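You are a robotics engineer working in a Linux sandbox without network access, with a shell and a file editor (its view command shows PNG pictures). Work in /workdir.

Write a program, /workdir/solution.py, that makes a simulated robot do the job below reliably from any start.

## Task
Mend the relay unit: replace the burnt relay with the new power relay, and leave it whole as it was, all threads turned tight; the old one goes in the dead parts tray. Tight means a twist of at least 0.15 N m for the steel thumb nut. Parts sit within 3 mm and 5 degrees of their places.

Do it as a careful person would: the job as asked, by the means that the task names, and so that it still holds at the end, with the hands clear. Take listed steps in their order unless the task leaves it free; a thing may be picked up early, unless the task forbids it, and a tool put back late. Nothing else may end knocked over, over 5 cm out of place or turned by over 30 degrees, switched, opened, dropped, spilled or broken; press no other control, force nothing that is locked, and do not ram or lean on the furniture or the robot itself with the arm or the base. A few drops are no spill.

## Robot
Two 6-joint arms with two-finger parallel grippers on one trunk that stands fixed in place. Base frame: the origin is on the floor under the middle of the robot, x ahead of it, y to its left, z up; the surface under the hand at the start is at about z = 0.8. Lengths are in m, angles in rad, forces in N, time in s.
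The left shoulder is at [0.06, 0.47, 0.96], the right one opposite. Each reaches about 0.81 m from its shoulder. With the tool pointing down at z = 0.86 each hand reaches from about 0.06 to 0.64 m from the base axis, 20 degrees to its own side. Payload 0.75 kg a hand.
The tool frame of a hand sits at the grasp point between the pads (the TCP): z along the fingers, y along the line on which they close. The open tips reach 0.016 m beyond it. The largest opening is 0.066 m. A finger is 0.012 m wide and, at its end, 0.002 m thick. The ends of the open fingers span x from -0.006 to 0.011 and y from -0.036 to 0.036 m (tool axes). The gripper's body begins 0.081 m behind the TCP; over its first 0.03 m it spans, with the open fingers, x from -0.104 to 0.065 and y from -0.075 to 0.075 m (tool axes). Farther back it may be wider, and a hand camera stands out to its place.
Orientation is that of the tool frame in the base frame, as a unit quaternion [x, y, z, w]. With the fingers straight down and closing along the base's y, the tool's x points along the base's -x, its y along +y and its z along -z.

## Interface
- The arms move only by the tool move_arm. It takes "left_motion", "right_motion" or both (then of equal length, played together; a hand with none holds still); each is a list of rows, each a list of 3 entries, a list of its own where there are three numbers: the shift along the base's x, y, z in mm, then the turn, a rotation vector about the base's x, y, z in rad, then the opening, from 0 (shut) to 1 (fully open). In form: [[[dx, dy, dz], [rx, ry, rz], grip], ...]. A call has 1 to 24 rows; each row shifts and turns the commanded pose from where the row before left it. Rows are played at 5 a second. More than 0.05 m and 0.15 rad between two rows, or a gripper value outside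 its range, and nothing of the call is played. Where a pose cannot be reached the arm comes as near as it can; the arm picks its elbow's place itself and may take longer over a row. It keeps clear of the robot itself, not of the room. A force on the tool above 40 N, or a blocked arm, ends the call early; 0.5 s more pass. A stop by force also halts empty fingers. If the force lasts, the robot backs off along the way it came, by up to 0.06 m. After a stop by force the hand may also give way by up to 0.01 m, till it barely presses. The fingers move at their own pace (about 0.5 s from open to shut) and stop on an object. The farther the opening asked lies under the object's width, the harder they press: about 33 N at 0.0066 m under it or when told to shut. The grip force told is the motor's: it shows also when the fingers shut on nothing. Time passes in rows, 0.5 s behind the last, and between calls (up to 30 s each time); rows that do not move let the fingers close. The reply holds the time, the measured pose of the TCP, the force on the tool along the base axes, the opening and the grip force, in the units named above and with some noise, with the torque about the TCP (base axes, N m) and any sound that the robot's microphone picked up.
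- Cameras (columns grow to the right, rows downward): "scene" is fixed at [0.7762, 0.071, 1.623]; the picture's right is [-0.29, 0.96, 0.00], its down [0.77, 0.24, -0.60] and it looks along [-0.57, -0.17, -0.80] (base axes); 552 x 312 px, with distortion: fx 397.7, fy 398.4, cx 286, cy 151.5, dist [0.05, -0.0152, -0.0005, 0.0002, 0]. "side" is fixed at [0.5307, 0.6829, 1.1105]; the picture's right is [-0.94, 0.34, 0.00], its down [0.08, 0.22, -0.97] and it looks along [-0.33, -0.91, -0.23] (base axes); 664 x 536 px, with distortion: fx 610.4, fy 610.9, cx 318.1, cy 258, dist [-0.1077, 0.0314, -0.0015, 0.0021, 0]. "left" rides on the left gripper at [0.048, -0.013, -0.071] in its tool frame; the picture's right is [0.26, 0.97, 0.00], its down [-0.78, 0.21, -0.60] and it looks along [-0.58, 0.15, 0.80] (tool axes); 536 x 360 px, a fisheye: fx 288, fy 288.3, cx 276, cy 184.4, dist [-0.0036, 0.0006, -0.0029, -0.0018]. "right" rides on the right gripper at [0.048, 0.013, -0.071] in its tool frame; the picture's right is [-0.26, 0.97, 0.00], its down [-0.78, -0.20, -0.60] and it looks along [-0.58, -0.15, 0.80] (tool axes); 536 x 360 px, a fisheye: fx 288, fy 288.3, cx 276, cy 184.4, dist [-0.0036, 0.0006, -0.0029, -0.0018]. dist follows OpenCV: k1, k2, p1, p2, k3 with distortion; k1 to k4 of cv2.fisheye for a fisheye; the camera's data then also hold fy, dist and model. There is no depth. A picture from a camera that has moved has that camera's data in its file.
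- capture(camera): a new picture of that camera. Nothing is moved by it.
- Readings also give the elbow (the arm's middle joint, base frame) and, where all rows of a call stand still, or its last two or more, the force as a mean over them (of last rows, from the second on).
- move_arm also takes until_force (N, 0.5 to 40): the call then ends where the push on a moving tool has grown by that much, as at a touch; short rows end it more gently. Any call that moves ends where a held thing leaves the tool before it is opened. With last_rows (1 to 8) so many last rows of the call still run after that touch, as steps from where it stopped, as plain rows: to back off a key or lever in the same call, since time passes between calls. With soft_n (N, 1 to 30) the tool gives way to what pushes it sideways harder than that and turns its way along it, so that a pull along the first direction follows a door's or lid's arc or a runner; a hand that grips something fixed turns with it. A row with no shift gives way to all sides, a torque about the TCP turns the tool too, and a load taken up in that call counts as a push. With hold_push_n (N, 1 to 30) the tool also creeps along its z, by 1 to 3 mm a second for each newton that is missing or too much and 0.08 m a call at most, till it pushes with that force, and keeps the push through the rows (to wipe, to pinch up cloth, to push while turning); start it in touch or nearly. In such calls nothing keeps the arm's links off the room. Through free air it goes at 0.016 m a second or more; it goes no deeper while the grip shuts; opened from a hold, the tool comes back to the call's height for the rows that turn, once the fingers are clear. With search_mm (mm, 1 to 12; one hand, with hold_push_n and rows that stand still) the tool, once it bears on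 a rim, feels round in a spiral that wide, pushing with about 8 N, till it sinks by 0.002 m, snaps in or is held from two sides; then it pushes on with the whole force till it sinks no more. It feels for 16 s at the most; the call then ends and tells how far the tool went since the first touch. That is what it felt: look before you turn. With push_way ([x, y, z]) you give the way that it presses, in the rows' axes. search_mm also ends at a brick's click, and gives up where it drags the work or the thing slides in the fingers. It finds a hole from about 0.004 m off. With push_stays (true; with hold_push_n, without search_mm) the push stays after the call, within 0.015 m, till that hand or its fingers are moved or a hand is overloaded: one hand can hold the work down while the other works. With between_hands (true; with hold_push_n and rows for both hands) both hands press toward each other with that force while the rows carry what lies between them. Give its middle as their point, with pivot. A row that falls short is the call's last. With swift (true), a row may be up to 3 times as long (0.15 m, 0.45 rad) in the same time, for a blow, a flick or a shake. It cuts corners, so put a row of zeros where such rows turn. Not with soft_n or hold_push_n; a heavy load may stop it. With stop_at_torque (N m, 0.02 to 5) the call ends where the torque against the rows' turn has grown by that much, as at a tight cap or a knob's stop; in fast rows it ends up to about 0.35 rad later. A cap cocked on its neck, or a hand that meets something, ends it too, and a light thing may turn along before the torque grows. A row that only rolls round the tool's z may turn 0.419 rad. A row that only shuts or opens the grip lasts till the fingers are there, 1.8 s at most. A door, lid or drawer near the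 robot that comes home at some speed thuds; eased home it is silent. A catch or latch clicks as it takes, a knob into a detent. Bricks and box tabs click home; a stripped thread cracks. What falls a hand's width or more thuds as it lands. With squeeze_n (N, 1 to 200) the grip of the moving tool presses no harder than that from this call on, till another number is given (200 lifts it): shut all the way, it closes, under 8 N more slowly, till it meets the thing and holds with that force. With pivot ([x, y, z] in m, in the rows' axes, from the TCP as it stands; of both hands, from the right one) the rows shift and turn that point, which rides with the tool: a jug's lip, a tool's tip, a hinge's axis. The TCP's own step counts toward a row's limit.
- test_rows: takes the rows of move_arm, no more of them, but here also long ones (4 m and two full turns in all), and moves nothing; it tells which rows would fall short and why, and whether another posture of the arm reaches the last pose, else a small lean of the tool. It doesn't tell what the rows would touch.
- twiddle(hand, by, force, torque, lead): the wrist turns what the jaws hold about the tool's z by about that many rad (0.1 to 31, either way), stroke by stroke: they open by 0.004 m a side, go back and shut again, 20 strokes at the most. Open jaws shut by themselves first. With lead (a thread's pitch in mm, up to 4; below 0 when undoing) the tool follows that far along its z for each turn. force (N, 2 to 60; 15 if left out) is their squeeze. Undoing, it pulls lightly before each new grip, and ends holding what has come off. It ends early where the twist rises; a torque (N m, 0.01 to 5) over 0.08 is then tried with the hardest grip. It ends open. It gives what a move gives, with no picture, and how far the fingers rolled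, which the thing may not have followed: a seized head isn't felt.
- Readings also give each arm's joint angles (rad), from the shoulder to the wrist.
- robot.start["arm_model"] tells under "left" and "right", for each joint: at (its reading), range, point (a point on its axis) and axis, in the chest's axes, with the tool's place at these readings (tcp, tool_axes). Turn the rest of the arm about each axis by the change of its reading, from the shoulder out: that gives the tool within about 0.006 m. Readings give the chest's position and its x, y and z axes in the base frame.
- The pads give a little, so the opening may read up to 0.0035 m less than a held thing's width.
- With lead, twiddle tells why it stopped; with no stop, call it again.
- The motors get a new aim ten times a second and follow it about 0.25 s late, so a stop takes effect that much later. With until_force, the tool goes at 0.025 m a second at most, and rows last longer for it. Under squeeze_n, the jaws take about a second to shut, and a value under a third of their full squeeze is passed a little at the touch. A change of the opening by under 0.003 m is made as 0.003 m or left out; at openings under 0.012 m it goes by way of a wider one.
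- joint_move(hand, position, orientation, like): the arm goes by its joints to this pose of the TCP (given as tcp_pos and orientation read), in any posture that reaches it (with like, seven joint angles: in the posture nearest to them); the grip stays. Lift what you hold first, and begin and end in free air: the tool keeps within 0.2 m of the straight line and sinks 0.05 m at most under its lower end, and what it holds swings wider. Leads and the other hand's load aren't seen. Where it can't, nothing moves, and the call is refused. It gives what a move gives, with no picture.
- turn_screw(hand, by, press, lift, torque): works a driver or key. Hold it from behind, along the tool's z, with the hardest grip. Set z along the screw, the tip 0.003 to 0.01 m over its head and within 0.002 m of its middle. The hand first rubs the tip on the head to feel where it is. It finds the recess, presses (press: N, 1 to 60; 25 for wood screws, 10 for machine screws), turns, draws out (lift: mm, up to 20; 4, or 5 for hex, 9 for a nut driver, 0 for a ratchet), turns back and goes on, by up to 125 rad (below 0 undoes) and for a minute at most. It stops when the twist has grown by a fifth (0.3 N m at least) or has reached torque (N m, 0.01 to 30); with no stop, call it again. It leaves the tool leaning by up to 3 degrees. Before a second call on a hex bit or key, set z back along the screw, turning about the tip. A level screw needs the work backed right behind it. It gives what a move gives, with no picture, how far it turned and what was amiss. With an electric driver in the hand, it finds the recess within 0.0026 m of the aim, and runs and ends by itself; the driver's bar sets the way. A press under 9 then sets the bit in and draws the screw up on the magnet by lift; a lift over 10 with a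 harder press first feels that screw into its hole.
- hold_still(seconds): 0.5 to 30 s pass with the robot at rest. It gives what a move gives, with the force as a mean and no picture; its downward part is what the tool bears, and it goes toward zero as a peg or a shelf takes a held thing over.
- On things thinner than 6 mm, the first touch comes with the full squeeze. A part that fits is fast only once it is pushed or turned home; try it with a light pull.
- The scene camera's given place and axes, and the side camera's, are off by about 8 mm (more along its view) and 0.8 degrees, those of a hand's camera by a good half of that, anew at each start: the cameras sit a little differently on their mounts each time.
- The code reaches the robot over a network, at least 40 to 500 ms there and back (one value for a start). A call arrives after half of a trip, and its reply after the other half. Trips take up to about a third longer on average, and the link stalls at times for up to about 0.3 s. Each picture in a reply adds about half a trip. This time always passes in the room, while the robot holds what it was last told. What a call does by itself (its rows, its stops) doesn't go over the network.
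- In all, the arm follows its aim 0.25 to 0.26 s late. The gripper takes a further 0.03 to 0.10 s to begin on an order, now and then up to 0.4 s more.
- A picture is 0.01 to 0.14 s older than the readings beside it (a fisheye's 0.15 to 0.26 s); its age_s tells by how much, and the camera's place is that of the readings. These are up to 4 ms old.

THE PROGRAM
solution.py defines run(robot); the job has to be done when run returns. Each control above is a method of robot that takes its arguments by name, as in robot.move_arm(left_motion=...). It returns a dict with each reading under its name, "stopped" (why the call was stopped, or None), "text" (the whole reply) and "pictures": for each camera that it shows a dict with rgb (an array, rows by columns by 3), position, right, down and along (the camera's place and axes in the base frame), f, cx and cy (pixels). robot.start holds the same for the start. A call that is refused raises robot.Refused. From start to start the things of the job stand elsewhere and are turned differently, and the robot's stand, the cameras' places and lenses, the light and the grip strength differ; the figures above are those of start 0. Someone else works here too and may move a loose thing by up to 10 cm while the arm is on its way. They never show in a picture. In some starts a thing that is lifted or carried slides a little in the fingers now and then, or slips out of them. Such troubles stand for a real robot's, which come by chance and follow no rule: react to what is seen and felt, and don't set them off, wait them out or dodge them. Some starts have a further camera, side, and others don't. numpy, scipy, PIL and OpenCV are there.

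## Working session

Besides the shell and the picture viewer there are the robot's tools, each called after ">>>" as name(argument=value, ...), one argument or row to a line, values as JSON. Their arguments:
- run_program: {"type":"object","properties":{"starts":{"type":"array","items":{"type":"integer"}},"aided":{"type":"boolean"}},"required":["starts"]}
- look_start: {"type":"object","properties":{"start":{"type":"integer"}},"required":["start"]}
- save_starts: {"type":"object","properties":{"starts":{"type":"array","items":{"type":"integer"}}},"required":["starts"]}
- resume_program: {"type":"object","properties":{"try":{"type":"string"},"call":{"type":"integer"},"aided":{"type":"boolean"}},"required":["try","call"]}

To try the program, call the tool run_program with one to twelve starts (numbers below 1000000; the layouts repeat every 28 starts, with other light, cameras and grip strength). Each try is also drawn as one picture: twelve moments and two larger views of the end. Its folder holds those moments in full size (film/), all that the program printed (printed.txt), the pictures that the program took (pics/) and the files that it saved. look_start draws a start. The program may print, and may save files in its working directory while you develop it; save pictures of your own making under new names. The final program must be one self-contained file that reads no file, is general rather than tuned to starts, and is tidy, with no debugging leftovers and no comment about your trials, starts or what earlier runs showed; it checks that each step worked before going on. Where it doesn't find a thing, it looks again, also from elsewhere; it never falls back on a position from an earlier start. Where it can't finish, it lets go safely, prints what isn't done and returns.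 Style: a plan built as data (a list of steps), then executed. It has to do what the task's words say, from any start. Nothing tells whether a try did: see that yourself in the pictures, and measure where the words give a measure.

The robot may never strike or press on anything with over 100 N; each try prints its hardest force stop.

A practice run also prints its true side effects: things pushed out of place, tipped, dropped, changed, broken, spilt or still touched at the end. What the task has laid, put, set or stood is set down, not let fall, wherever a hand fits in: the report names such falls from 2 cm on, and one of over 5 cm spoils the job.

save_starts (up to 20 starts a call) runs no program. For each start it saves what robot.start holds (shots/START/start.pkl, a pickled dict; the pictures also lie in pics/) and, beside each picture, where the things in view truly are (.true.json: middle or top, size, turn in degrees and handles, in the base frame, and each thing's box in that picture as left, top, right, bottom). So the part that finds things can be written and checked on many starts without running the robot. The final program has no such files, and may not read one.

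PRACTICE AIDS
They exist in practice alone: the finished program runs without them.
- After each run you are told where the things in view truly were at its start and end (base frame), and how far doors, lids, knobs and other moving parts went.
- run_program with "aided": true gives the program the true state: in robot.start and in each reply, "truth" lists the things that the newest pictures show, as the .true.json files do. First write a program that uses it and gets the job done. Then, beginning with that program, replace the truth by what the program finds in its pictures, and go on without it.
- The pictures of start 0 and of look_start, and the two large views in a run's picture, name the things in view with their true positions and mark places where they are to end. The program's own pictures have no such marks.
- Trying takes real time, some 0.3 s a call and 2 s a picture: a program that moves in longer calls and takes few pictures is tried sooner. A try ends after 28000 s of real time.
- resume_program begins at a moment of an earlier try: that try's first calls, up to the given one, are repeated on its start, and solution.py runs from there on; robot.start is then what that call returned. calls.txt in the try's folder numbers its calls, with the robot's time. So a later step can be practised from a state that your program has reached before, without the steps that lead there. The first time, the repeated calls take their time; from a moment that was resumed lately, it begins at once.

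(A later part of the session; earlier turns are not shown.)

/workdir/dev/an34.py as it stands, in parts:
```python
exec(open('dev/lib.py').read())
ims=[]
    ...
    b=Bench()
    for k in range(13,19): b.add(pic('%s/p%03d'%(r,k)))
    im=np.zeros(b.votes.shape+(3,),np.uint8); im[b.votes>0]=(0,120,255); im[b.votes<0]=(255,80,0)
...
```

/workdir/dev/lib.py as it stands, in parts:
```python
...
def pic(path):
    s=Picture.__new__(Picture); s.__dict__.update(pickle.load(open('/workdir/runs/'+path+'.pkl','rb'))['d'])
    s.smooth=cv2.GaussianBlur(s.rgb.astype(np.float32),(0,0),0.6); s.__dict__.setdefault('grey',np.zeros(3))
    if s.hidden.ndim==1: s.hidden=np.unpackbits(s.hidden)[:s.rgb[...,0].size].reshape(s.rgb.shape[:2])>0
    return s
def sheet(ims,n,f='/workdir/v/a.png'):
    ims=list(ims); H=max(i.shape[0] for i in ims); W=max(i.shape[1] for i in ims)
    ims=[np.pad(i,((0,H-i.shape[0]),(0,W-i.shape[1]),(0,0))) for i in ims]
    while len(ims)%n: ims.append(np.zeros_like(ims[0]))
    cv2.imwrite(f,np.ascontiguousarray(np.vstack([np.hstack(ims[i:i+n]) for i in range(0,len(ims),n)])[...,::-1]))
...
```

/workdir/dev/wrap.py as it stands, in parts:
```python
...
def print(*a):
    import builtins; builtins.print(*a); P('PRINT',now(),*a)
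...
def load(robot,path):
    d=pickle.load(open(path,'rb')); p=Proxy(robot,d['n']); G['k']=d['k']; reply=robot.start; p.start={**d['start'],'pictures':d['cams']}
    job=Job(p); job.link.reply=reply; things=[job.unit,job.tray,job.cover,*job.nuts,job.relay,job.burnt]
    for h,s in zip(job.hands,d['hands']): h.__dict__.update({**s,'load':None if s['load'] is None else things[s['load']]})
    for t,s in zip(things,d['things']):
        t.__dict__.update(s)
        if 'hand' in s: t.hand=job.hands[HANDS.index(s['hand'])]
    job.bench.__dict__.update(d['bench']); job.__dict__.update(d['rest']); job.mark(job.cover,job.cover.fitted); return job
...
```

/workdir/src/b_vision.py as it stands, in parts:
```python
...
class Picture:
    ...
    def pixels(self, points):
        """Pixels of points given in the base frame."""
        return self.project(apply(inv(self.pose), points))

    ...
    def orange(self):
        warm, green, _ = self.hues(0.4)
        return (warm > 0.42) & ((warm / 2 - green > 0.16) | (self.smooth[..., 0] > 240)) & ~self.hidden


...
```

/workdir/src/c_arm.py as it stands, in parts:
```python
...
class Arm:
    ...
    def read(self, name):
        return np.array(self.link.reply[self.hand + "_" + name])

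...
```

```bash
cd /workdir; for s in 10 4; do echo == $s; cut -c1-200 runs/032_start$s/log.txt; done
```

```text
== 10
STEP 0 find the unit and calibrate the hands #0 t0
  cal right [ 0.02 -0.06 -0.11  0.52 -1.52  0.07] [439.1 -26.6 800.0] -69.4 T[435 -28 849 y-70.0 t0] #21 t38
  cal left [ 0.12  0.2   0.08 -4.19 -0.82  3.28] [446.8 -17.4 800.0] -68.7 T[435 -28 849 y-70.0 t0] #40 t76
STEP 1 map the bench #42 t84
   see p019 dead parts tray OK 0.97/342 d [-51.1 2.7 1.4 2.5 -0.8 -418.8] at [418.0 196.0 801.4] -93.4 T[416 193 812 y-94.0 t0]
   match [23, 20, 24] 0.95
  relay p024 [401.7 -223.6 814.3] axis [-0.02 -1.    0.06] head 179 merit 0.95 T[396 -226 814 y178.0 t90] #82 t148
  spare [440.0 -580.0 800.0] [('left', '[525.0 315.0]'), ('right', '[530.0 -320.0]')]
STEP 2 stand the new relay up #82 t148
   match [28, 25, 27] 0.95
  relay p029 [402.0 -222.9 814.9] axis [ 0.   -1.    0.04] head 0 merit 0.95 T[396 -226 814 y178.0 t90] #97 t174
  side grip z [-0.03 -0.   -1.  ] y [-1.   -0.    0.03] room 15 roll -1.0
   creep r [-1.0 0.0 -40.1] True went [-0.9 -0.4 -40.2] F [0.6 0.7 3.8] #107 t192
  grasp right new relay w 0.0229 f 33.0 hold [-25.3 -0.4 15.9] moved [-0.4 0.2 -0.1] #108 t194
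   creep r [0.0 0.0 30.0] True went [0.8 0.1 31.0] F [ 6.5  4.9 -2.9] #112 t199
   look p030 new relay dhold [0.0 0.0 0.0 0.0 0.0 0.0] hold [-25.3 -0.0 15.9] fit 0.58/105 T[430 -597 835 y81.0 t92]
   creep r [-0.0 -0.0 -14.3] True went [-0.1 -0.2 -14.7] F [ 0.7 -0.4  2.5] #121 t216
   creep r [-0.0 -0.0 -20.0] False went [-0.1 0.1 -5.6] F [ 0.  -0.7  6.4] #125 t221
  release right new relay [436.7 -618.6 816.0] z [8.8 1000.0 -4.0] #127 t224
   match [32, 31, 33] 0.85
  relay p035 [428.8 -588.0 820.6] axis [0.96 0.01 0.28] head -80 merit 0.85 T[430 -597 814 y-91.0 t90] #143 t250
  side grip z [-0.09  0.5  -0.86] y [-0.16  0.85  0.5 ] room 14 roll -0.9
   creep r [-3.1 19.4 -34.1] False went [-1.6 12.3 -22.7] F [ 3.6 -5.7 14.3] #150 t264
PRINT #152 t267 Could not stand the new relay up: something is in the way of the right fingers.
   match [37, 36, 38] 0.85
  relay p040 [438.4 -594.2 814.9] axis [-0.03  1.    0.08] head -179 merit 0.85 T[431 -596 814 y-90.0 t90] #168 t291
   creep r [0.3 -23.3 -33.0] True went [0.6 -23.1 -33.4] F [ 0.5 -0.4  4.3] #178 t311
  grasp right new relay w 0.0232 f 33.2 hold [25.7 0.1 28.8] moved [-0.9 -0.1 -0.7] #179 t312
   creep r [0.0 0.0 30.0] True went [2.0 -0.5 30.1] F [-0.7 -0.1 -5.1] #182 t317
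   look p041 new relay dhold [1.7 -0.6 -0.1 -28.8 1.8 27.4] hold [28.8 -0.6 26.8] fit 0.70/115 T[432 -442 842 y-87.0 t3]
   creep r [-0.0 -0.0 -13.0] True went [1.5 -0.5 -12.7] F [-5.8  1.6  2.8] #189 t328
   creep r [-0.0 -0.0 -20.0] False went [0.4 -0.2 -7.1] F [ 3.1 -4.9  5.9] #194 t334
  release right new relay [441.2 -442.1 801.2] z [37.8 -6.5 999.3] #196 t337
   match [43, 45, 42] 0.94
  relay p046 [439.2 -440.2 823.1] axis [-0.01  0.01  1.  ] head -88 merit 0.94 T[433 -442 822 y-88.0 t0] #212 t363
STEP 3 take off the left nut #212 t363
   see p047 relay unit OK 0.93/227 d [0.3 0.1 -0.2 -0.1 -0.2 -0.1] at [439.4 -26.6 799.8] -69.4 T[435 -28 849 y-70.0 t0]
   see p048 relay unit OK 0.90/213 d [-0.0 -0.1 0.0 -0.8 1.1 -0.1] at [439.4 -26.6 799.8] -69.4 T[435 -28 849 y-70.0 t0]
   axis changed by [2.6 -3.1 0.2] sag [27.6 -34.2 0.9] tool z [-0.8 -5.1 -1000.0]
   creep l [0.2 0.2 -23.0] True went [-0.0 0.1 -22.6] F [ 6.5 -7.1  1.7] #228 t388
   !! #229 t389 ['left hand out of reach, approached as far as the arm can: row 1 (row 1: joint 6 at its end (1 is at the shoulder); short by 0.002 m and 0.192 rad)']
   stroke 0.0 -5.50 False turned 5.49 err [-0.5 0.9 1.0] #232 t395
   !! #235 t399 ['left hand out of reach, approached as far as the arm can: row 3 (row 3: joint 6 at its end (1 is at the shoulder); short by 0.001 m and 0.244 rad)']
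   stroke 0.9 -5.50 False turned 0.89 err [-0.9 -0.0 0.2] #236 t400
   !! #237 t401 ['left hand out of reach, approached as far as the arm can: row 1 (row 1: joint 6 at its end (1 is at the shoulder); short by 0.001 m and 0.279 rad)']
   !! #242 t407 ['left hand out of reach, approached as far as the arm can: row 1 (row 1: joint 6 at its end (1 is at the shoulder); short by 0.001 m and 0.401 rad)']
   stroke 1.8 -5.50 False turned -0.00 err [-2.2 2.8 0.9] #243 t408
   !! #244 t409 ['left hand out of reach, approached as far as the arm can: row 1 (row 1: joint 6 at its end (1 is at the shoulder); short by 0.001 m and 0.279 rad)']
   !! #251 t417 ['left hand out of reach, approached as far as the arm can: row 1 (row 1: joint 6 at its end (1 is at the shoulder); short by 0.001 m and 0.384 rad)']
   stroke 2.6 -5.50 False turned 0.00 err [-0.0 -0.5 -1.2] #252 t418
   !! #253 t419 ['left hand out of reach, approached as far as the arm can: row 1 (row 1: joint 6 at its end (1 is at the shoulder); short by 0.001 m and 0.279 rad)']
   !! #259 t426 ['left hand out of reach, approached as far as the arm can: row 1 (row 1: joint 6 at its end (1 is at the shoulder); short by 0.001 m and 0.401 rad)']
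   stroke 3.5 -5.50 False turned 0.00 err [-0.9 0.7 -0.0] #260 t427
   !! #261 t428 ['left hand out of reach, approached as far as the arm can: row 1 (row 1: joint 6 at its end (1 is at the shoulder); short by 0.001 m and 0.279 rad)']
   !! #265 t433 ['left hand out of reach, approached as far as the arm can: row 1 (row 1: joint 6 at its end (1 is at the shoulder); short by 0.001 m and 0.384 rad)']
   stroke 4.4 -5.50 False turned -0.00 err [1.3 -2.4 -2.4] #266 t434
   !! #267 t435 ['left hand out of reach, approached as far as the arm can: row 1 (row 1: joint 6 at its end (1 is at the shoulder); short by 0.001 m and 0.279 rad)']
   !! #273 t442 ['left hand out of reach, approached as far as the arm can: row 1 (row 1: joint 6 at its end (1 is at the shoulder); short by 0.001 m and 0.401 rad)']
   stroke 5.3 -5.50 False turned -0.00 err [-2.5 1.5 0.5] #274 t443
   !! #275 t444 ['left hand out of reach, approached as far as the arm can: row 1 (row 1: joint 6 at its end (1 is at the shoulder); short by 0.001 m and 0.384 rad)']
  grasp left thumb nut w 0.022 f 33.0 hold [1.1 -0.2 20.0] moved [-0.4 0.5 0.5] #281 t451
   creep l [0.0 0.0 13.0] False went [-0.1 0.1 -0.0] F [ -5.4   5.7 -10.7] #282 t452
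   !! #284 t454 ['left hand out of reach, approached as far as the arm can: row 1 (row 1: joint 6 at its end (1 is at the shoulder); short by 0.001 m and 0.279 rad)']
   !! #290 t461 ['left hand out of reach, approached as far as the arm can: row 1 (row 1: joint 6 at its end (1 is at the shoulder); short by 0.002 m and 0.384 rad)']
   stroke 6.0 -5.50 False turned -0.00 err [0.7 0.5 0.1] #291 t463
   !! #292 t464 ['left hand out of reach, approached as far as the arm can: row 1 (row 1: joint 6 at its end (1 is at the shoulder); short by 0.001 m and 0.384 rad)']
  grasp left thumb nut w 0.0218 f 32.6 hold [1.0 -0.3 20.0] moved [-0.7 1.0 0.1] #300 t473
   creep l [0.0 0.0 13.0] False went [0.0 -0.1 0.2] F [-12.7  13.5  -9.8] #303 t476
   !! #305 t478 ['left hand out of reach, approached as far as the arm can: row 1 (row 1: joint 6 at its end (1 is at the shoulder); short by 0.002 m and 0.297 rad)']
   !! #309 t483 ['left hand out of reach, approached as far as the arm can: row 1 (row 1: joint 6 at its end (1 is at the shoulder); short by 0.001 m and 0.384 rad)']
   stroke 6.0 -5.50 False turned -0.00 err [-0.8 0.4 1.4] #310 t484
   !! #311 t485 ['left hand out of reach, approached as far as the arm can: row 1 (row 1: joint 6 at its end (1 is at the shoulder); short by 0.001 m and 0.384 rad)']
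  grasp left thumb nut w 0.0218 f 33.1 hold [0.2 -0.5 19.2] moved [-0.3 0.1 -0.0] #320 t496
   creep l [0.0 0.0 13.0] False went [-2.5 0.2 0.6] F [-12.3  13.9 -13.3] #326 t502
   !! #328 t505 ['left hand out of reach, approached as far as the arm can: row 1 (row 1: joint 6 at its end (1 is at the shoulder); short by 0.002 m and 0.297 rad)']
   !! #331 t508 ['left hand out of reach, approached as far as the arm can: row 1 (row 1: joint 6 at its end (1 is at the shoulder); short by 0.001 m and 0.384 rad)']
   stroke 6.0 -5.50 False turned 0.00 err [0.1 1.3 -1.3] #332 t509
   !! #333 t510 ['left hand out of reach, approached as far as the arm can: row 1 (row 1: joint 6 at its end (1 is at the shoulder); short by 0.001 m and 0.384 rad)']
  grasp left thumb nut w 0.022 f 32.8 hold [1.3 -2.4 20.1] moved [-1.3 -0.7 -0.4] #344 t523
   creep l [0.0 0.0 13.0] False went [-0.2 -0.0 0.2] F [-11.3  11.8  -9. ] #349 t529
   !! #351 t531 ['left hand out of reach, approached as far as the arm can: row 1 (row 1: joint 6 at its end (1 is at the shoulder); short by 0.001 m and 0.297 rad)']
   !! #358 t539 ['left hand out of reach, approached as far as the arm can: row 1 (row 1: joint 6 at its end (1 is at the shoulder); short by 0.001 m and 0.384 rad)']
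   stroke 6.0 -5.50 False turned -0.00 err [-0.2 -0.2 -0.2] #359 t540
   !! #360 t541 ['left hand out of reach, approached as far as the arm can: row 1 (row 1: joint 6 at its end (1 is at the shoulder); short by 0.001 m and 0.384 rad)']
  grasp left thumb nut w 0.022 f 33.3 hold [-0.2 -2.5 19.7] moved [-1.9 -1.7 0.3] #366 t548
   creep l [0.0 0.0 13.0] False went [-0.2 0.1 0.1] F [ -8.8   9.8 -11.2] #368 t550
   !! #370 t553 ['left hand out of reach, approached as far as the arm can: row 1 (row 1: joint 6 at its end (1 is at the shoulder); short by 0.002 m and 0.297 rad)']
   !! #375 t558 ['left hand out of reach, approached as far as the arm can: row 1 (row 1: joint 6 at its end (1 is at the shoulder); short by 0.001 m and 0.384 rad)']
   stroke 6.0 -5.50 False turned -0.00 err [-2.3 -2.0 -0.3] #376 t560
   !! #377 t561 ['left hand out of reach, approached as far as the arm can: row 1 (row 1: joint 6 at its end (1 is at the shoulder); short by 0.001 m and 0.384 rad)']
  grasp left thumb nut w 0.022 f 33.2 hold [-0.9 -2.6 20.3] moved [-1.4 -1.6 0.2] #382 t567
   creep l [0.0 0.0 13.0] False went [-0.1 -0.0 0.1] F [-11.9  11.7  -8.4] #385 t570
   !! #387 t572 ['left hand out of reach, approached as far as the arm can: row 1 (row 1: joint 6 at its end (1 is at the shoulder); short by 0.0 m and 0.279 rad)']
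   !! #394 t580 ['left hand out of reach, approached as far as the arm can: row 1 (row 1: joint 6 at its end (1 is at the shoulder); short by 0.001 m and 0.401 rad)']
   stroke 6.0 -5.50 False turned 0.00 err [-2.7 -0.0 -0.3] #395 t582
   !! #396 t583 ['left hand out of reach, approached as far as the arm can: row 1 (row 1: joint 6 at its end (1 is at the shoulder); short by 0.001 m and 0.384 rad)']
  grasp left thumb nut w 0.022 f 32.9 hold [-0.2 -2.7 20.6] moved [-1.6 -1.4 0.0] #407 t595
   creep l [0.0 0.0 13.0] False went [-0.1 0.1 0.1] F [ -8.    9.2 -10.6] #408 t596
   !! #410 t599 ['left hand out of reach, approached as far as the arm can: row 1 (row 1: joint 6 at its end (1 is at the shoulder); short by 0.001 m and 0.279 rad)']
   !! #414 t603 ['left hand out of reach, approached as far as the arm can: row 1 (row 1: joint 6 at its end (1 is at the shoulder); short by 0.001 m and 0.384 rad)']
   stroke 6.0 -5.50 False turned 0.00 err [-2.2 -1.2 0.9] #415 t604
   !! #416 t605 ['left hand out of reach, approached as far as the arm can: row 1 (row 1: joint 6 at its end (1 is at the shoulder); short by 0.001 m and 0.384 rad)']
  grasp left thumb nut w 0.022 f 32.8 hold [0.1 -2.8 21.0] moved [-1.5 -0.9 0.2] #423 t613
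   creep l [0.0 0.0 13.0] False went [-0.2 -0.0 0.1] F [-12.3  12.9  -8.2] #427 t618
   !! #429 t620 ['left hand out of reach, approached as far as the arm can: row 1 (row 1: joint 6 at its end (1 is at the shoulder); short by 0.001 m and 0.279 rad)']
   !! #433 t624 ['left hand out of reach, approached as far as the arm can: row 1 (row 1: joint 6 at its end (1 is at the shoulder); short by 0.001 m and 0.401 rad)']
   stroke 6.0 -5.50 False turned 0.00 err [-1.7 -1.4 -0.1] #434 t626
   !! #435 t627 ['left hand out of reach, approached as far as the arm can: row 1 (row 1: joint 6 at its end (1 is at the shoulder); short by 0.001 m and 0.384 rad)']
  grasp left thumb nut w 0.022 f 32.8 hold [-0.9 -3.0 20.1] moved [-1.9 -1.4 0.0] #440 t633
   creep l [0.0 0.0 13.0] False went [-0.1 0.1 0.1] F [-9.6 11.6 -9.5] #442 t635
   !! #444 t638 ['left hand out of reach, approached as far as the arm can: row 1 (row 1: joint 6 at its end (1 is at the shoulder); short by 0.001 m and 0.279 rad)']
   !! #448 t642 ['left hand out of reach, approached as far as the arm can: row 1 (row 1: joint 6 at its end (1 is at the shoulder); short by 0.001 m and 0.384 rad)']
   stroke 6.0 -5.50 False turned 0.00 err [-1.5 -2.2 0.4] #449 t643
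   !! #450 t644 ['left hand out of reach, approached as far as the arm can: row 1 (row 1: joint 6 at its end (1 is at the shoulder); short by 0.001 m and 0.384 rad)']
  grasp left thumb nut w 0.022 f 32.5 hold [-0.1 -2.8 20.2] moved [-1.6 -1.5 0.3] #454 t649
   creep l [0.0 0.0 13.0] False went [-0.1 -0.0 0.1] F [-10.7  11.2  -8.1] #457 t652
PRINT #458 t654 Could not take off the left nut: the nut does not come off.
   !! #460 t658 ['left hand out of reach, approached as far as the arm can: row 10 (row 10: the arm is stretched; short by 0.002 m and 0.07 rad)']
   !! #462 t660 ['left hand out of reach, approached as far as the arm can: row 1 (row 1: the arm is stretched; short by 0.002 m and 0.122 rad)']
   !! #463 t661 ['left hand out of reach, approached as far as the arm can: row 3 (row 3: the arm is stretched; short by 0.002 m and 0.07 rad)']
PRINT #464 t662 Could not take off the left nut: the left hand did not get to its place.
   go off l 0.003 [-1.0 -1.1 -0.1 -7.8 -6.2 25.8] #467 t669
   see p049 relay unit OK 0.94/234 d [-2.1 0.6 -0.2 -0.8 2.7 18.7] at [437.3 -26.0 799.7] -68.4 T[433 -27 849 y-69.0 t0]
   see p050 relay unit OK 0.89/212 d [-0.2 0.0 0.1 -1.5 4.3 -0.3] at [437.1 -26.0 799.8] -68.4 T[433 -27 849 y-69.0 t0]
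   !! #476 t679 ['left hand out of reach, approached as far as the arm can: row 8 (row 8: joint 6 at its end (1 is at the shoulder); short by 0.001 m and 0.122 rad)']
   axis changed by [-21.1 -204.8 86.5] sag [0.0 -15.8 8.4] tool z [-151.9 -402.7 -902.6]
   creep l [0.0 0.6 -22.1] True went [-0.3 1.3 -23.7] F [ 6.7 -9.3  1.4] #484 t690
   !! #485 t690 ['left hand out of reach, approached as far as the arm can: row 1 (row 1: joint 6 at its end (1 is at the shoulder); short by 0.001 m and 0.105 rad)']
   stroke 0.0 -5.50 False turned 5.48 err [0.3 0.7 1.1] #490 t699
   !! #497 t707 ['left hand out of reach, approached as far as the arm can: row 3 (row 3: joint 6 at its end (1 is at the shoulder); short by 0.001 m and 0.244 rad)']
   stroke 0.9 -5.50 False turned 0.91 err [2.4 -2.1 0.5] #498 t709
   !! #499 t710 ['left hand out of reach, approached as far as the arm can: row 1 (row 1: joint 6 at its end (1 is at the shoulder); short by 0.001 m and 0.279 rad)']
   !! #507 t719 ['left hand out of reach, approached as far as the arm can: row 1 (row 1: joint 6 at its end (1 is at the shoulder); short by 0.001 m and 0.384 rad)']
   stroke 1.8 -5.50 False turned 0.00 err [-0.4 -0.4 1.0] #508 t720
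   !! #509 t721 ['left hand out of reach, approached as far as the arm can: row 1 (row 1: joint 6 at its end (1 is at the shoulder); short by 0.001 m and 0.279 rad)']
< truncated lines 137-160 >
...]
  grasp left thumb nut w 0.0223 f 33.0 hold [-0.8 -0.7 21.1] moved [0.1 -0.2 0.3] #569 t789
   creep l [0.0 0.0 13.0] False went [-0.1 0.1 0.1] F [-10.   11.4 -10.7] #574 t795
   !! #576 t797 ['left hand out of reach, approached as far as the arm can: row 1 (row 1: joint 6 at its end (1 is at the shoulder); short by 0.001 m and 0.279 rad)']
   !! #581 t803 ['left hand out of reach, approached as far as the arm can: row 1 (row 1: joint 6 at its end (1 is at the shoulder); short by 0.001 m and 0.384 rad)']
   stroke 6.0 -5.50 False turned 0.00 err [-0.5 -1.1 -0.9] #582 t804
   !! #583 t805 ['left hand out of reach, approached as far as the arm can: row 1 (row 1: joint 6 at its end (1 is at the shoulder); short by 0.001 m and 0.384 rad)']
  grasp left thumb nut w 0.0225 f 32.9 hold [-0.8 -0.5 20.0] moved [-0.4 -0.3 0.0] #587 t810
   creep l [0.0 0.0 13.0] False went [-0.1 0.1 -0.0] F [-9.9  9.9 -9.4] #589 t812
   !! #591 t814 ['left hand out of reach, approached as far as the arm can: row 1 (row 1: joint 6 at its end (1 is at the shoulder); short by 0.001 m and 0.279 rad)']
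   !! #593 t816 ['left hand out of reach, approached as far as the arm can: row 1 (row 1: joint 6 at its end (1 is at the shoulder); short by 0.001 m and 0.384 rad)']
   stroke 6.0 -5.50 False turned -0.00 err [-0.2 -0.5 0.3] #594 t818
   !! #595 t819 ['left hand out of reach, approached as far as the arm can: row 1 (row 1: joint 6 at its end (1 is at the shoulder); short by 0.001 m and 0.384 rad)']
  grasp left thumb nut w 0.0225 f 33.1 hold [0.1 -0.7 20.0] moved [-0.5 -0.3 0.1] #599 t824
   creep l [0.0 0.0 13.0] False went [-0.2 -0.1 -0.0] F [-11.2  11.4 -10. ] #605 t830
   !! #607 t833 ['left hand out of reach, approached as far as the arm can: row 1 (row 1: joint 6 at its end (1 is at the shoulder); short by 0.001 m and 0.279 rad)']
   !! #613 t839 ['left hand out of reach, approached as far as the arm can: row 1 (row 1: joint 6 at its end (1 is at the shoulder); short by 0.001 m and 0.401 rad)']
   stroke 6.0 -5.50 False turned -0.00 err [0.4 -1.1 2.6] #614 t841
   !! #615 t842 ['left hand out of reach, approached as far as the arm can: row 1 (row 1: joint 6 at its end (1 is at the shoulder); short by 0.001 m and 0.384 rad)']
  grasp left thumb nut w 0.0221 f 33.1 hold [-1.7 -0.9 23.5] moved [0.3 -0.2 0.3] #626 t854
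   creep l [0.0 0.0 13.0] False went [0.0 0.0 0.0] F [-10.2  12.9  -9.4] #630 t859
   !! #632 t861 ['left hand out of reach, approached as far as the arm can: row 1 (row 1: joint 6 at its end (1 is at the shoulder); short by 0.001 m and 0.279 rad)']
   !! #636 t866 ['left hand out of reach, approached as far as the arm can: row 1 (row 1: joint 6 at its end (1 is at the shoulder); short by 0.002 m and 0.384 rad)']
   stroke 6.0 -5.50 False turned 0.00 err [1.0 -1.7 0.6] #637 t867
   !! #638 t868 ['left hand out of reach, approached as far as the arm can: row 1 (row 1: joint 6 at its end (1 is at the shoulder); short by 0.001 m and 0.384 rad)']
  grasp left thumb nut w 0.0227 f 33.3 hold [-0.6 -1.0 20.0] moved [-0.1 -0.8 0.5] #645 t876
   creep l [0.0 0.0 13.0] False went [-0.1 -0.0 0.1] F [-9.3 11.8 -8.7] #649 t880
   !! #651 t883 ['left hand out of reach, approached as far as the arm can: row 1 (row 1: joint 6 at its end (1 is at the shoulder); short by 0.001 m and 0.279 rad)']
   !! #653 t885 ['left hand out of reach, approached as far as the arm can: row 1 (row 1: joint 6 at its end (1 is at the shoulder); short by 0.001 m and 0.384 rad)']
   stroke 6.0 -5.50 False turned 0.00 err [0.7 -1.4 1.3] #654 t886
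   !! #655 t887 ['left hand out of reach, approached as far as the arm can: row 1 (row 1: joint 6 at its end (1 is at the shoulder); short by 0.001 m and 0.384 rad)']
  grasp left thumb nut w 0.0227 f 33.0 hold [-0.2 -1.2 19.5] moved [-0.7 -0.2 -0.2] #662 t895
   creep l [0.0 0.0 13.0] False went [-0.0 -0.0 0.1] F [-9.9 10.4 -9.4] #665 t899
   !! #667 t901 ['left hand out of reach, approached as far as the arm can: row 1 (row 1: joint 6 at its end (1 is at the shoulder); short by 0.001 m and 0.279 rad)']
   !! #672 t906 ['left hand out of reach, approached as far as the arm can: row 1 (row 1: joint 6 at its end (1 is at the shoulder); short by 0.001 m and 0.401 rad)']
   stroke 6.0 -5.50 False turned 0.00 err [0.7 -1.8 1.0] #673 t908
   !! #674 t908 ['left hand out of reach, approached as far as the arm can: row 1 (row 1: joint 6 at its end (1 is at the shoulder); short by 0.001 m and 0.384 rad)']
  grasp left thumb nut w 0.0223 f 33.2 hold [-1.6 -1.0 19.6] moved [0.4 -0.5 -0.0] #678 t913
   creep l [0.0 0.0 13.0] False went [-0.1 0.1 0.1] F [ -8.8   8.6 -10.6] #681 t917
   !! #683 t919 ['left hand out of reach, approached as far as the arm can: row 1 (row 1: joint 6 at its end (1 is at the shoulder); short by 0.001 m and 0.279 rad)']
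   !! #686 t922 ['left hand out of reach, approached as far as the arm can: row 1 (row 1: joint 6 at its end (1 is at the shoulder); short by 0.001 m and 0.384 rad)']
   stroke 6.0 -5.50 False turned 0.00 err [1.0 1.9 -1.3] #687 t923
   !! #688 t924 ['left hand out of reach, approached as far as the arm can: row 1 (row 1: joint 6 at its end (1 is at the shoulder); short by 0.001 m and 0.384 rad)']
  grasp left thumb nut w 0.0225 f 33.2 hold [0.4 -1.2 19.5] moved [-0.5 -0.1 0.2] #692 t929
   creep l [0.0 0.0 13.0] False went [0.1 -0.1 0.1] F [-10.3  11.4  -8.1] #695 t932
PRINT #696 t934 Could not take off the left nut: the nut does not come off.
   !! #697 t935 ['left hand out of reach, approached as far as the arm can: row 1 (row 1: joint 6 at its end (1 is at the shoulder); short by 0.022 m and 0.017 rad)']
   !! #699 t939 ['left hand out of reach, approached as far as the arm can: row 9 (row 9: the arm is stretched; short by 0.001 m and 0.052 rad)']
   !! #700 t940 ['left hand out of reach, approached as far as the arm can: row 1 (row 1: the arm is stretched; short by 0.002 m and 0.052 rad)']
   !! #701 t941 ['left hand out of reach, approached as far as the arm can: row 2 (row 2: the arm is stretched; short by 0.002 m and 0.122 rad)']
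   !! #702 t942 ['left hand out of reach, approached as far as the arm can: row 2 (row 2: the arm is stretched; short by 0.002 m and 0.052 rad)']
   !! #703 t943 ['left hand out of reach, approached as far as the arm can: row 2 (row 2: the arm is stretched; short by 0.007 m and 0.0 rad)']
   !! #704 t944 ['left hand out of reach, approached as far as the arm can: row 1 (row 1: the arm is stretched; short by 0.009 m and 0.0 rad)']
   !! #705 t945 ['left hand out of reach, approached as far as the arm can: row 1 (row 1: the arm is stretched; short by 0.009 m and 0.0 rad)']
   !! #706 t946 ['left hand out of reach, approached as far as the arm can: row 1 (row 1: the arm is stretched; short by 0.008 m and 0.0 rad)']
   !! #707 t947 ['left hand out of reach, approached as far as the arm can: row 1 (row 1: the arm is stretched; short by 0.008 m and 0.0 rad)']
   !! #708 t948 ['left hand out of reach, approached as far as the arm can: row 1 (row 1: the arm is stretched; short by 0.008 m and 0.0 rad)']
   !! #709 t949 ['left hand out of reach, approached as far as the arm can: row 1 (row 1: the arm is stretched; short by 0.008 m and 0.0 rad)']
   !! #710 t950 ['left hand out of reach, approached as far as the arm can: row 1 (row 1: the arm is stretched; short by 0.008 m and 0.0 rad)']
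   !! #711 t950 ['left hand out of reach, approached as far as the arm can: row 1 (row 1: the arm is stretched; short by 0.008 m and 0.0 rad)']
   !! #712 t952 ['left hand out of reach, approached as far as the arm can: row 1 (row 1: the arm is stretched; short by 0.007 m and 0.0 rad)']
PRINT #712 t952 Could not take off the left nut: the left hand did not get to its place.
PRINT #715 t960 Not done: take off the left nut
== 4
STEP 0 find the unit and calibrate the hands #0 t0
  cal right [ 0.16  0.13  0.01 -3.71 -0.61 -3.21] [497.7 -149.5 800.0] -71.2 T[490 -139 849 y-70.0 t0] #21 t35
  cal left [ 0.11 -0.07 -0.06 -1.19  0.11 -2.73] [492.4 -134.6 800.0] -70.2 T[490 -139 849 y-70.0 t0] #40 t69
STEP 1 map the bench #43 t78
   see p019 dead parts tray OK 0.85/331 d [3.8 24.3 9.2 5.4 35.6 -777.9] at [531.5 94.8 809.2] -115.8 T[524 102 812 y-115.0 t0]
   match [24, 23, 22] 0.91
  relay p024 [464.8 -319.5 824.7] axis [0.96 0.29 0.01] head -77 merit 0.91 T[461 -309 822 y107.0 t90] #83 t138
  spare [515.0 -605.0 800.0] [('right', '[360.0 -440.0]'), ('right', '[385.0 -530.0]')]
STEP 2 stand the new relay up #83 t138
   match [29, 28, 27] 0.92
  relay p029 [465.0 -319.0 824.4] axis [0.97 0.25 0.03] head 89 merit 0.92 T[461 -309 822 y107.0 t90] #98 t161
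  side grip z [-0.03  0.11 -0.99] y [-0.25  0.96  0.11] room 13 roll 0.0
   creep r [-0.4 4.1 -39.1] True went [-0.8 4.4 -39.1] F [1.9 0.6 3.3] #108 t176
  grasp right new relay w 0.0277 f 33.0 hold [32.6 -0.3 15.7] moved [-0.2 0.1 -0.2] #109 t178
   creep r [0.0 0.0 30.0] True went [1.9 -0.2 31.0] F [ 9.4  2.3 -3.1] #113 t183
   look p030 new relay dhold [0.0 0.0 0.0 0.0 0.0 0.0] hold [32.6 0.0 15.7] fit 0.43/86 T[516 -610 832 y-179.0 t91]
   creep r [-0.0 -0.0 -14.4] True went [0.0 -0.1 -14.6] F [ 0.8 -0.3  2.2] #122 t195
   creep r [-0.0 -0.0 -20.0] False went [-0.1 -0.3 -4.5] F [-1.3  0.5  6.3] #125 t198
  release right new relay [515.0 -643.3 815.3] z [-0.8 1000.0 3.7] #127 t201
   match [32, 31, 35] 1.03
  relay p035 [515.5 -622.7 812.1] axis [-0.    1.   -0.02] head 0 merit 1.03 T[517 -610 812 y-179.0 t90] #143 t225
   creep r [0.4 -23.2 -32.3] True went [-0.0 -23.3 -32.5] F [1.7 0.7 3.4] #154 t244
  grasp right new relay w 0.0266 f 32.6 hold [26.6 0.1 26.9] moved [-0.1 -0.1 -0.2] #155 t245
   creep r [0.0 0.0 30.0] True went [0.4 -0.4 30.6] F [-0.1 -0.7 -5.1] #159 t250
   look p036 new relay dhold [0.0 0.0 0.0 0.0 0.0 0.0] hold [26.2 0.0 27.4] fit 0.62/101 T[512 -452 849 y-177.0 t2]
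   creep r [-0.0 -0.0 -14.8] True went [0.2 -0.1 -15.2] F [ 3.3 -1.2  0.4] #168 t262
   creep r [-0.0 -0.0 -20.0] False went [0.1 0.2 -12.1] F [-10.8   2.7   5.1] #176 t270
  release right new relay [514.2 -464.3 795.6] z [2.8 -13.4 999.9] #178 t273
   match [38, 40, 39] 0.99
  relay p041 [513.9 -464.0 822.7] axis [ 0.01 -0.    1.  ] head -178 merit 0.99 T[513 -452 822 y-177.0 t0] #194 t297
STEP 3 take off the left nut #194 t297
   see p042 relay unit OK 0.80/209 d [0.5 0.9 0.5 1.5 -4.5 -3.0] at [498.2 -148.6 800.5] -71.4 T[490 -139 849 y-70.0 t0]
   see p043 relay unit OK 0.78/166 d [0.3 0.1 -0.4 0.2 -3.7 -1.0] at [498.6 -148.5 800.1] -71.4 T[490 -139 849 y-70.0 t0]
   axis changed by [0.5 -3.2 -0.2] sag [19.7 17.5 0.6] tool z [18.6 9.7 -999.8]
   creep r [0.7 0.2 -23.0] True went [0.1 0.0 -23.9] F [14.4 13.9  0.4] #212 t320
   stroke 0.0 -5.50 False turned -5.50 err [-1.4 -0.3 1.6] #216 t327
   stroke 0.9 -5.50 False turned -5.48 err [-1.7 0.2 0.6] #222 t338
   stroke 1.8 -5.50 False turned -5.49 err [-1.6 -0.9 -0.3] #228 t349
   stroke 2.6 -5.50 False turned -5.47 err [-1.1 1.5 1.8] #234 t361
   stroke 3.5 -5.50 False turned -5.49 err [-2.1 1.1 0.3] #242 t374
   stroke 4.4 -5.50 False turned -5.48 err [-1.4 1.9 0.1] #249 t386
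   stroke 5.3 -5.50 False turned -5.49 err [-2.3 1.5 -1.4] #259 t402
  grasp right thumb nut w 0.0223 f 32.8 hold [1.0 -2.9 19.8] moved [-1.9 2.1 -0.2] #265 t409
   creep r [0.0 0.0 13.0] True went [0.5 0.8 13.7] F [-12.5 -11.7  -3.4] #275 t419
   look p044 thumb nut dhold [0.1 2.5 2.0 -1.0 6.2 0.1] hold [1.0 -0.4 21.7] fit 0.94/58 T[355 -429 830 y-78.0 t0]
   creep r [-0.0 -0.0 -11.8] True went [-1.8 -0.1 -11.3] F [-0.1  2.   2.6] #283 t430
   creep r [-0.0 -0.0 -20.0] False went [0.8 -0.9 -10.8] F [ 1.  -2.2 10.8] #289 t436
  release right thumb nut [356.2 -438.4 797.7] z [8.7 -6.8 999.9] #291 t439
STEP 4 take off the right nut #291 t439
   see p045 relay unit OK 0.77/143 d [-2.7 0.6 -0.1 -2.2 13.2 20.0] at [495.9 -147.9 800.0] -70.3 T[488 -137 849 y-69.0 t0]
   see p046 relay unit OK 0.73/129 d [0.2 0.0 -0.2 0.3 -1.0 0.9] at [496.0 -147.9 799.8] -70.2 T[488 -137 849 y-69.0 t0]
   axis changed by [-0.7 0.7 0.1] sag [34.3 19.4 0.5] tool z [0.8 -2.0 -1000.0]
   creep r [0.4 0.6 -21.0] True went [-0.8 -0.0 -22.6] F [7.  3.4 1.9] #310 t461
   stroke 0.0 -5.50 False turned -5.50 err [-0.3 0.1 -0.0] #317 t471
   stroke 0.9 -5.50 False turned -5.48 err [3.1 1.5 1.5] #322 t481
   stroke 1.8 -5.50 False turned -5.50 err [2.0 -0.6 1.1] #328 t492
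   stroke 2.6 -5.50 False turned -5.47 err [1.9 1.5 2.2] #334 t503
   stroke 3.5 -5.50 False turned -5.48 err [-1.4 -0.9 1.5] #343 t517
   stroke 4.4 -5.50 False turned -5.48 err [-1.8 -1.4 1.9] #347 t527
   stroke 5.3 -5.50 False turned -5.49 err [-1.8 -0.8 2.6] #351 t536
  grasp right thumb nut w 0.0223 f 33.0 hold [-0.1 -0.1 18.6] moved [-0.1 -0.4 -0.4] #355 t541
   creep r [0.0 0.0 13.0] True went [0.3 0.2 13.0] F [-8.8 -6.2 -2.4] #362 t548
   !! #363 t550 ['stopped in row 2 (right hand): the held thing left the tool; the commanded pose is now the measured one']
PRINT #364 t551 Could not take off the right nut: the thumb nut slipped out of the right hand.
   !! #367 t555 ['stops so far: 1, the hardest at 40 N', 'stopped in row 2 (right hand): the force on the tool passed its limit at 40 N (the readings are from after the stop); the commanded pose is no
   !! #368 t557 ['stops so far: 1, the hardest at 40 N']
PRINT #368 t557 Could not take off the right nut: the right arm was stopped: stopped in row 2 (right hand): the force on the tool passed its limit at 40 N (the readings are from after the stop); the c
   !! #369 t558 ['stops so far: 1, the hardest at 40 N']
   !! #370 t559 ['stops so far: 1, the hardest at 40 N']
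   !! #371 t560 ['stops so far: 1, the hardest at 40 N']
   !! #372 t561 ['stops so far: 2, the hardest at 40 N', 'stopped in row 2 (right hand): the force on the tool passed its limit at 40 N (the readings are from after the stop); the commanded pose is no
   !! #373 t562 ['stops so far: 2, the hardest at 40 N']
PRINT #373 t562 Could not take off the right nut: the right arm was stopped: stopped in row 2 (right hand): the force on the tool passed its limit at 40 N (the readings are from after the stop); the c
   !! #374 t564 ['stops so far: 2, the hardest at 40 N']
   !! #375 t564 ['stops so far: 2, the hardest at 40 N']
   !! #376 t566 ['stops so far: 2, the hardest at 40 N']
   !! #377 t567 ['stops so far: 3, the hardest at 40 N', 'stopped in row 2 (right hand): the force on the tool passed its limit at 40 N (the readings are from after the stop); the commanded pose is no
   !! #378 t568 ['stops so far: 3, the hardest at 40 N']
PRINT #378 t568 Could not take off the right nut: the right arm was stopped: stopped in row 2 (right hand): the force on the tool passed its limit at 40 N (the readings are from after the stop); the c
   !! #379 t570 ['stops so far: 3, the hardest at 40 N']
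   !! #380 t574 ['stops so far: 3, the hardest at 40 N']
PRINT #380 t574 Not done: take off the right nut
```

```bash
cd /workdir; cat > dev/an33.py <<'E'
exec(open('dev/lib.py').read())
ims=[]
for r,ks,near in(('032_start0',range(36,41),(0.365,-0.665)),('032_start17',range(31,36),(0.433,-0.595)),('032_start10',range(31,36),(0.436,-0.595)),('032_start4',range(31,36),(0.515,-0.62))):
  for mode in (0,1):
    for k in ks:
        s=pic('%s/p%03d'%(r,k)); im=s.rgb.copy(); 
        if mode: im[s.orange()]=(255,0,255)
        u=np.clip(s.pixels(np.array([*near,0.815])).astype(int),50,s.size-50); im=cv2.resize(im[u[1]-35:u[1]+35,u[0]-50:u[0]+50],None,fx=3,fy=3,interpolation=cv2.INTER_CUBIC)
        cv2.putText(im,'%s %d'%(r[4:],k),(5,20),0,0.6,(255,255,0),1); ims.append(im)
sheet(ims,5)
E
python3 dev/an33.py
```

```text
(no output)
```

View /workdir/v/a.png

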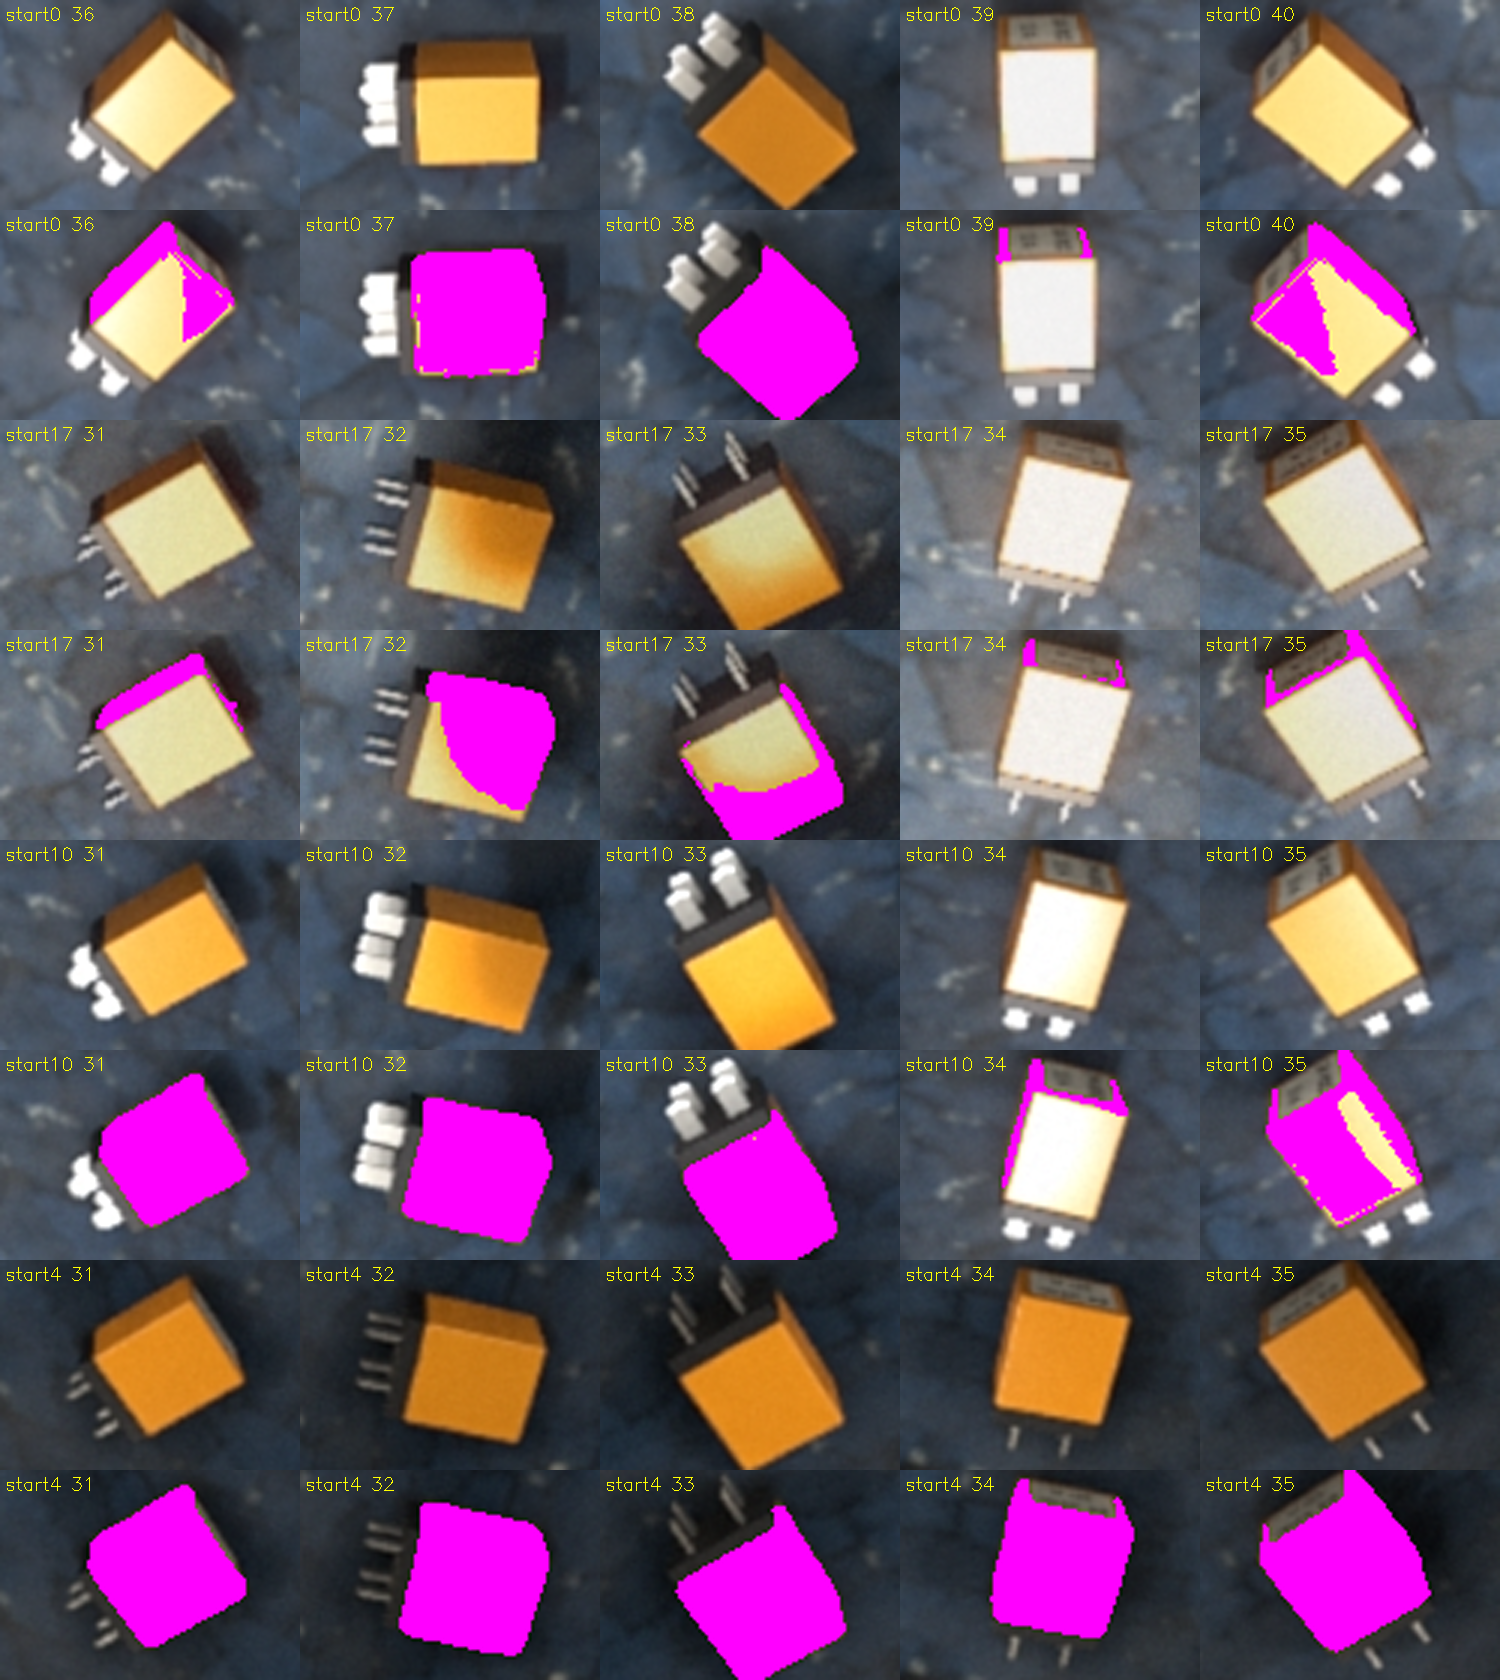

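```bash
cd /workdir; cat dev/an30.py dev/an31.py dev/an32.py | cut -c1-260; ls runs/029_start1; cat dev/truth.py; python3 -c "
import json;d=json.load(open('shots/0/pics/000_right.true.json'));print([t for t in (d if isinstance(d,list) else d.get('things',d)) if 'relay' in t['name']])" | cut -c1-1200
```

```text
exec(open('/workdir/dev/lib.py').read())
ims=[]
for run in sorted(glob.glob('runs/02[89]_*')):
    run=run[5:]; B=Bench()
    for n in ('zone0','zone1','left0','left1'): B.add(pic(f'{run}/{n}'))
    r=B.room(); im=np.dstack([np.clip(r*2500,0,255),(B.votes>0)*120,(B.votes==0)*120]).astype(np.uint8)[::-1,::-1]
    im=np.ascontiguousarray(im); cv2.putText(im,run[9:],(3,15),0,0.55,(255,255,0),1)
    for y in (-.47,.47): cv2.circle(im,(int((.95-y)/.005),int((.7-.06)/.005)),int(.57/.005),(90,90,90),1)
    ims.append(np.pad(im,((2,2),(2,2),(0,0)),constant_values=255))
sheet(ims,4)
exec(open('/workdir/dev/lib.py').read())
sys.path.insert(0,'/workdir/dev'); import truth
sheet([(255*(pic(p).rgb/255.)**.8).astype(np.uint8) for p in ('017_start15/in0','017_start15/in2','020_start15/b0')],3)
class L: reply=pickle.load(open('shots/0/start.pkl','rb'))
AA=[Arm(L,h) for h in HANDS]
for st in range(28):
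    u=truth.things(st)['relay unit'][0]; U=pose(spin(np.radians(u['yaw'])),u['centre'][:2]+[.8]); out=[]
    for A,p in ((AA[0],(0,0,0.188)),(AA[1],(0,0,0.188)),(AA[0],(0,-0.028,0.13))):
        T=U@pose(spin(np.pi)@DOWN,p)
        try: out.append('%.0f'%np.degrees(np.arccos(min(1,-A.leaned(T,axis=U[:3,1])[2,2]))))
        except Trouble: out.append('X')
    print(st,'/'.join(out),end=' | ')
exec(open('/workdir/dev/lib.py').read())
sys.path.insert(0,'/workdir/dev'); import truth,time
sh=tray_shape(); obs=[]
for run in sorted(glob.glob('runs/02[89]_*')):
    run=run[5:]; r=truth.things(int(run[9:]))['dead parts tray'][0]; out=''
    for n in ('left0','left1','scene'):
        s=pic(f'{run}/{n}'); t=time.time(); G=spot_flat(s,sh,0.024,shift(0.43,0.2,0.8),0.25,np.radians(np.arange(0,180,6)))
        f=best_fit(sh,[(s,s.pose)],G,[0.006,0.006,0.003,0.012,0.012,0.05],(8,5,3,2,2)); out+=' | %.2f %d %s %.0f'%(f.score,f.count,((f.pose[:2,3]-r['centre'][:2])*1000).round(),wrap(np.degrees(heading(f.pose))-r['yaw'],180))
        if n=='left0' and f.score>0.5: obs.append([s,f.pose])
    print(run,out,'%.1fs'%(time.time()-t))
def make(m,p):
    m.rect(-65,65,-50,50,24).rect(-p['a'],p['a'],-p['b'],p['b'],24).rect(-p['a'],p['a'],-p['b'],p['b'],p['z'])
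    for side in (-1, 1):
        m.block(*sorted((side*p['a'], side*65)), -50, 50, 0, 24); m.block(-65, 65, *sorted((side*p['b'], side*50)), 0, 24)
bundle(make,dict(a=62,b=47,z=3.5),obs,3,(3,3,2,2,2,2),prior=2.)
calls.txt
film
film.png
left0.pkl
left1.pkl
leftcal0.pkl
leftcal1.pkl
leftcal2.pkl
leftcal3.pkl
leftcal4.pkl
leftcal5.pkl
log.txt
pics
printed.txt
relay0.pkl
relay1.pkl
relay2.pkl
rightcal0.pkl
rightcal1.pkl
rightcal2.pkl
rightcal3.pkl
rightcal4.pkl
rightcal5.pkl
scene.pkl
solution.py
state.pkl
zone0.pkl
zone1.pkl
import json,pickle,numpy as np
def things(s):
    T={}
    for c in ['scene','right','left','side']:
        try: t=json.load(open(f'/workdir/shots/{s}/pics/000_{c}.true.json'))
        except: continue
        for x in t['things']:
            if 'centre' in x and 'size' in x:
                T.setdefault(x['name'],[])
                if x['centre'] not in [y['centre'] for y in T[x['name']]]: T[x['name']].append(x)
    return T
if __name__=='__main__':
    SR=np.array([.06,-.47]); SL=np.array([.06,.47])
    f=lambda x:'%.3f/%.3f'%(np.linalg.norm(np.array(x['centre'][:2])-SR),np.linalg.norm(np.array(x['centre'][:2])-SL))
    print('R/L  nutL nutR unit relay holder tray')
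    for s in range(28):
        T=things(s); n=sorted(T['steel thumb nut'],key=lambda x:-x['centre'][1])
        print(s,f(n[0]),f(n[1]),f(T['relay unit'][0]),f(T['power relay'][0])[:5],f(T['relay holder'][0])[:5],f(T['dead parts tray'][0]) if 'dead parts tray' in T else '',T['relay unit'][0]['yaw'])
[{'name': 'relay unit', 'centre': [0.378, -0.079, 0.849], 'size': [0.18, 0.12, 0.098], 'yaw': -116.0, 'tilt': 0, 'foot_top_z': [0.8, 0.898], 'box': [267, 15, 449, 124]}, {'name': 'power relay', 'centre': [0.435, -0.355, 0.817], 'size': [0.028, 0.024, 0.045], 'yaw': 99.0, 'tilt': 90, 'foot_top_z': [0.8, 0.835], 'box': [137, 155, 159, 172]}, {'name': 'relay holder', 'centre': [0.46, -0.3, 0.814], 'size': [0.08, 0.08, 0.028], 'yaw': -90.0, 'tilt': 0, 'foot_top_z': [0.8, 0.828], 'box': [159, 143, 231, 210]}]
```

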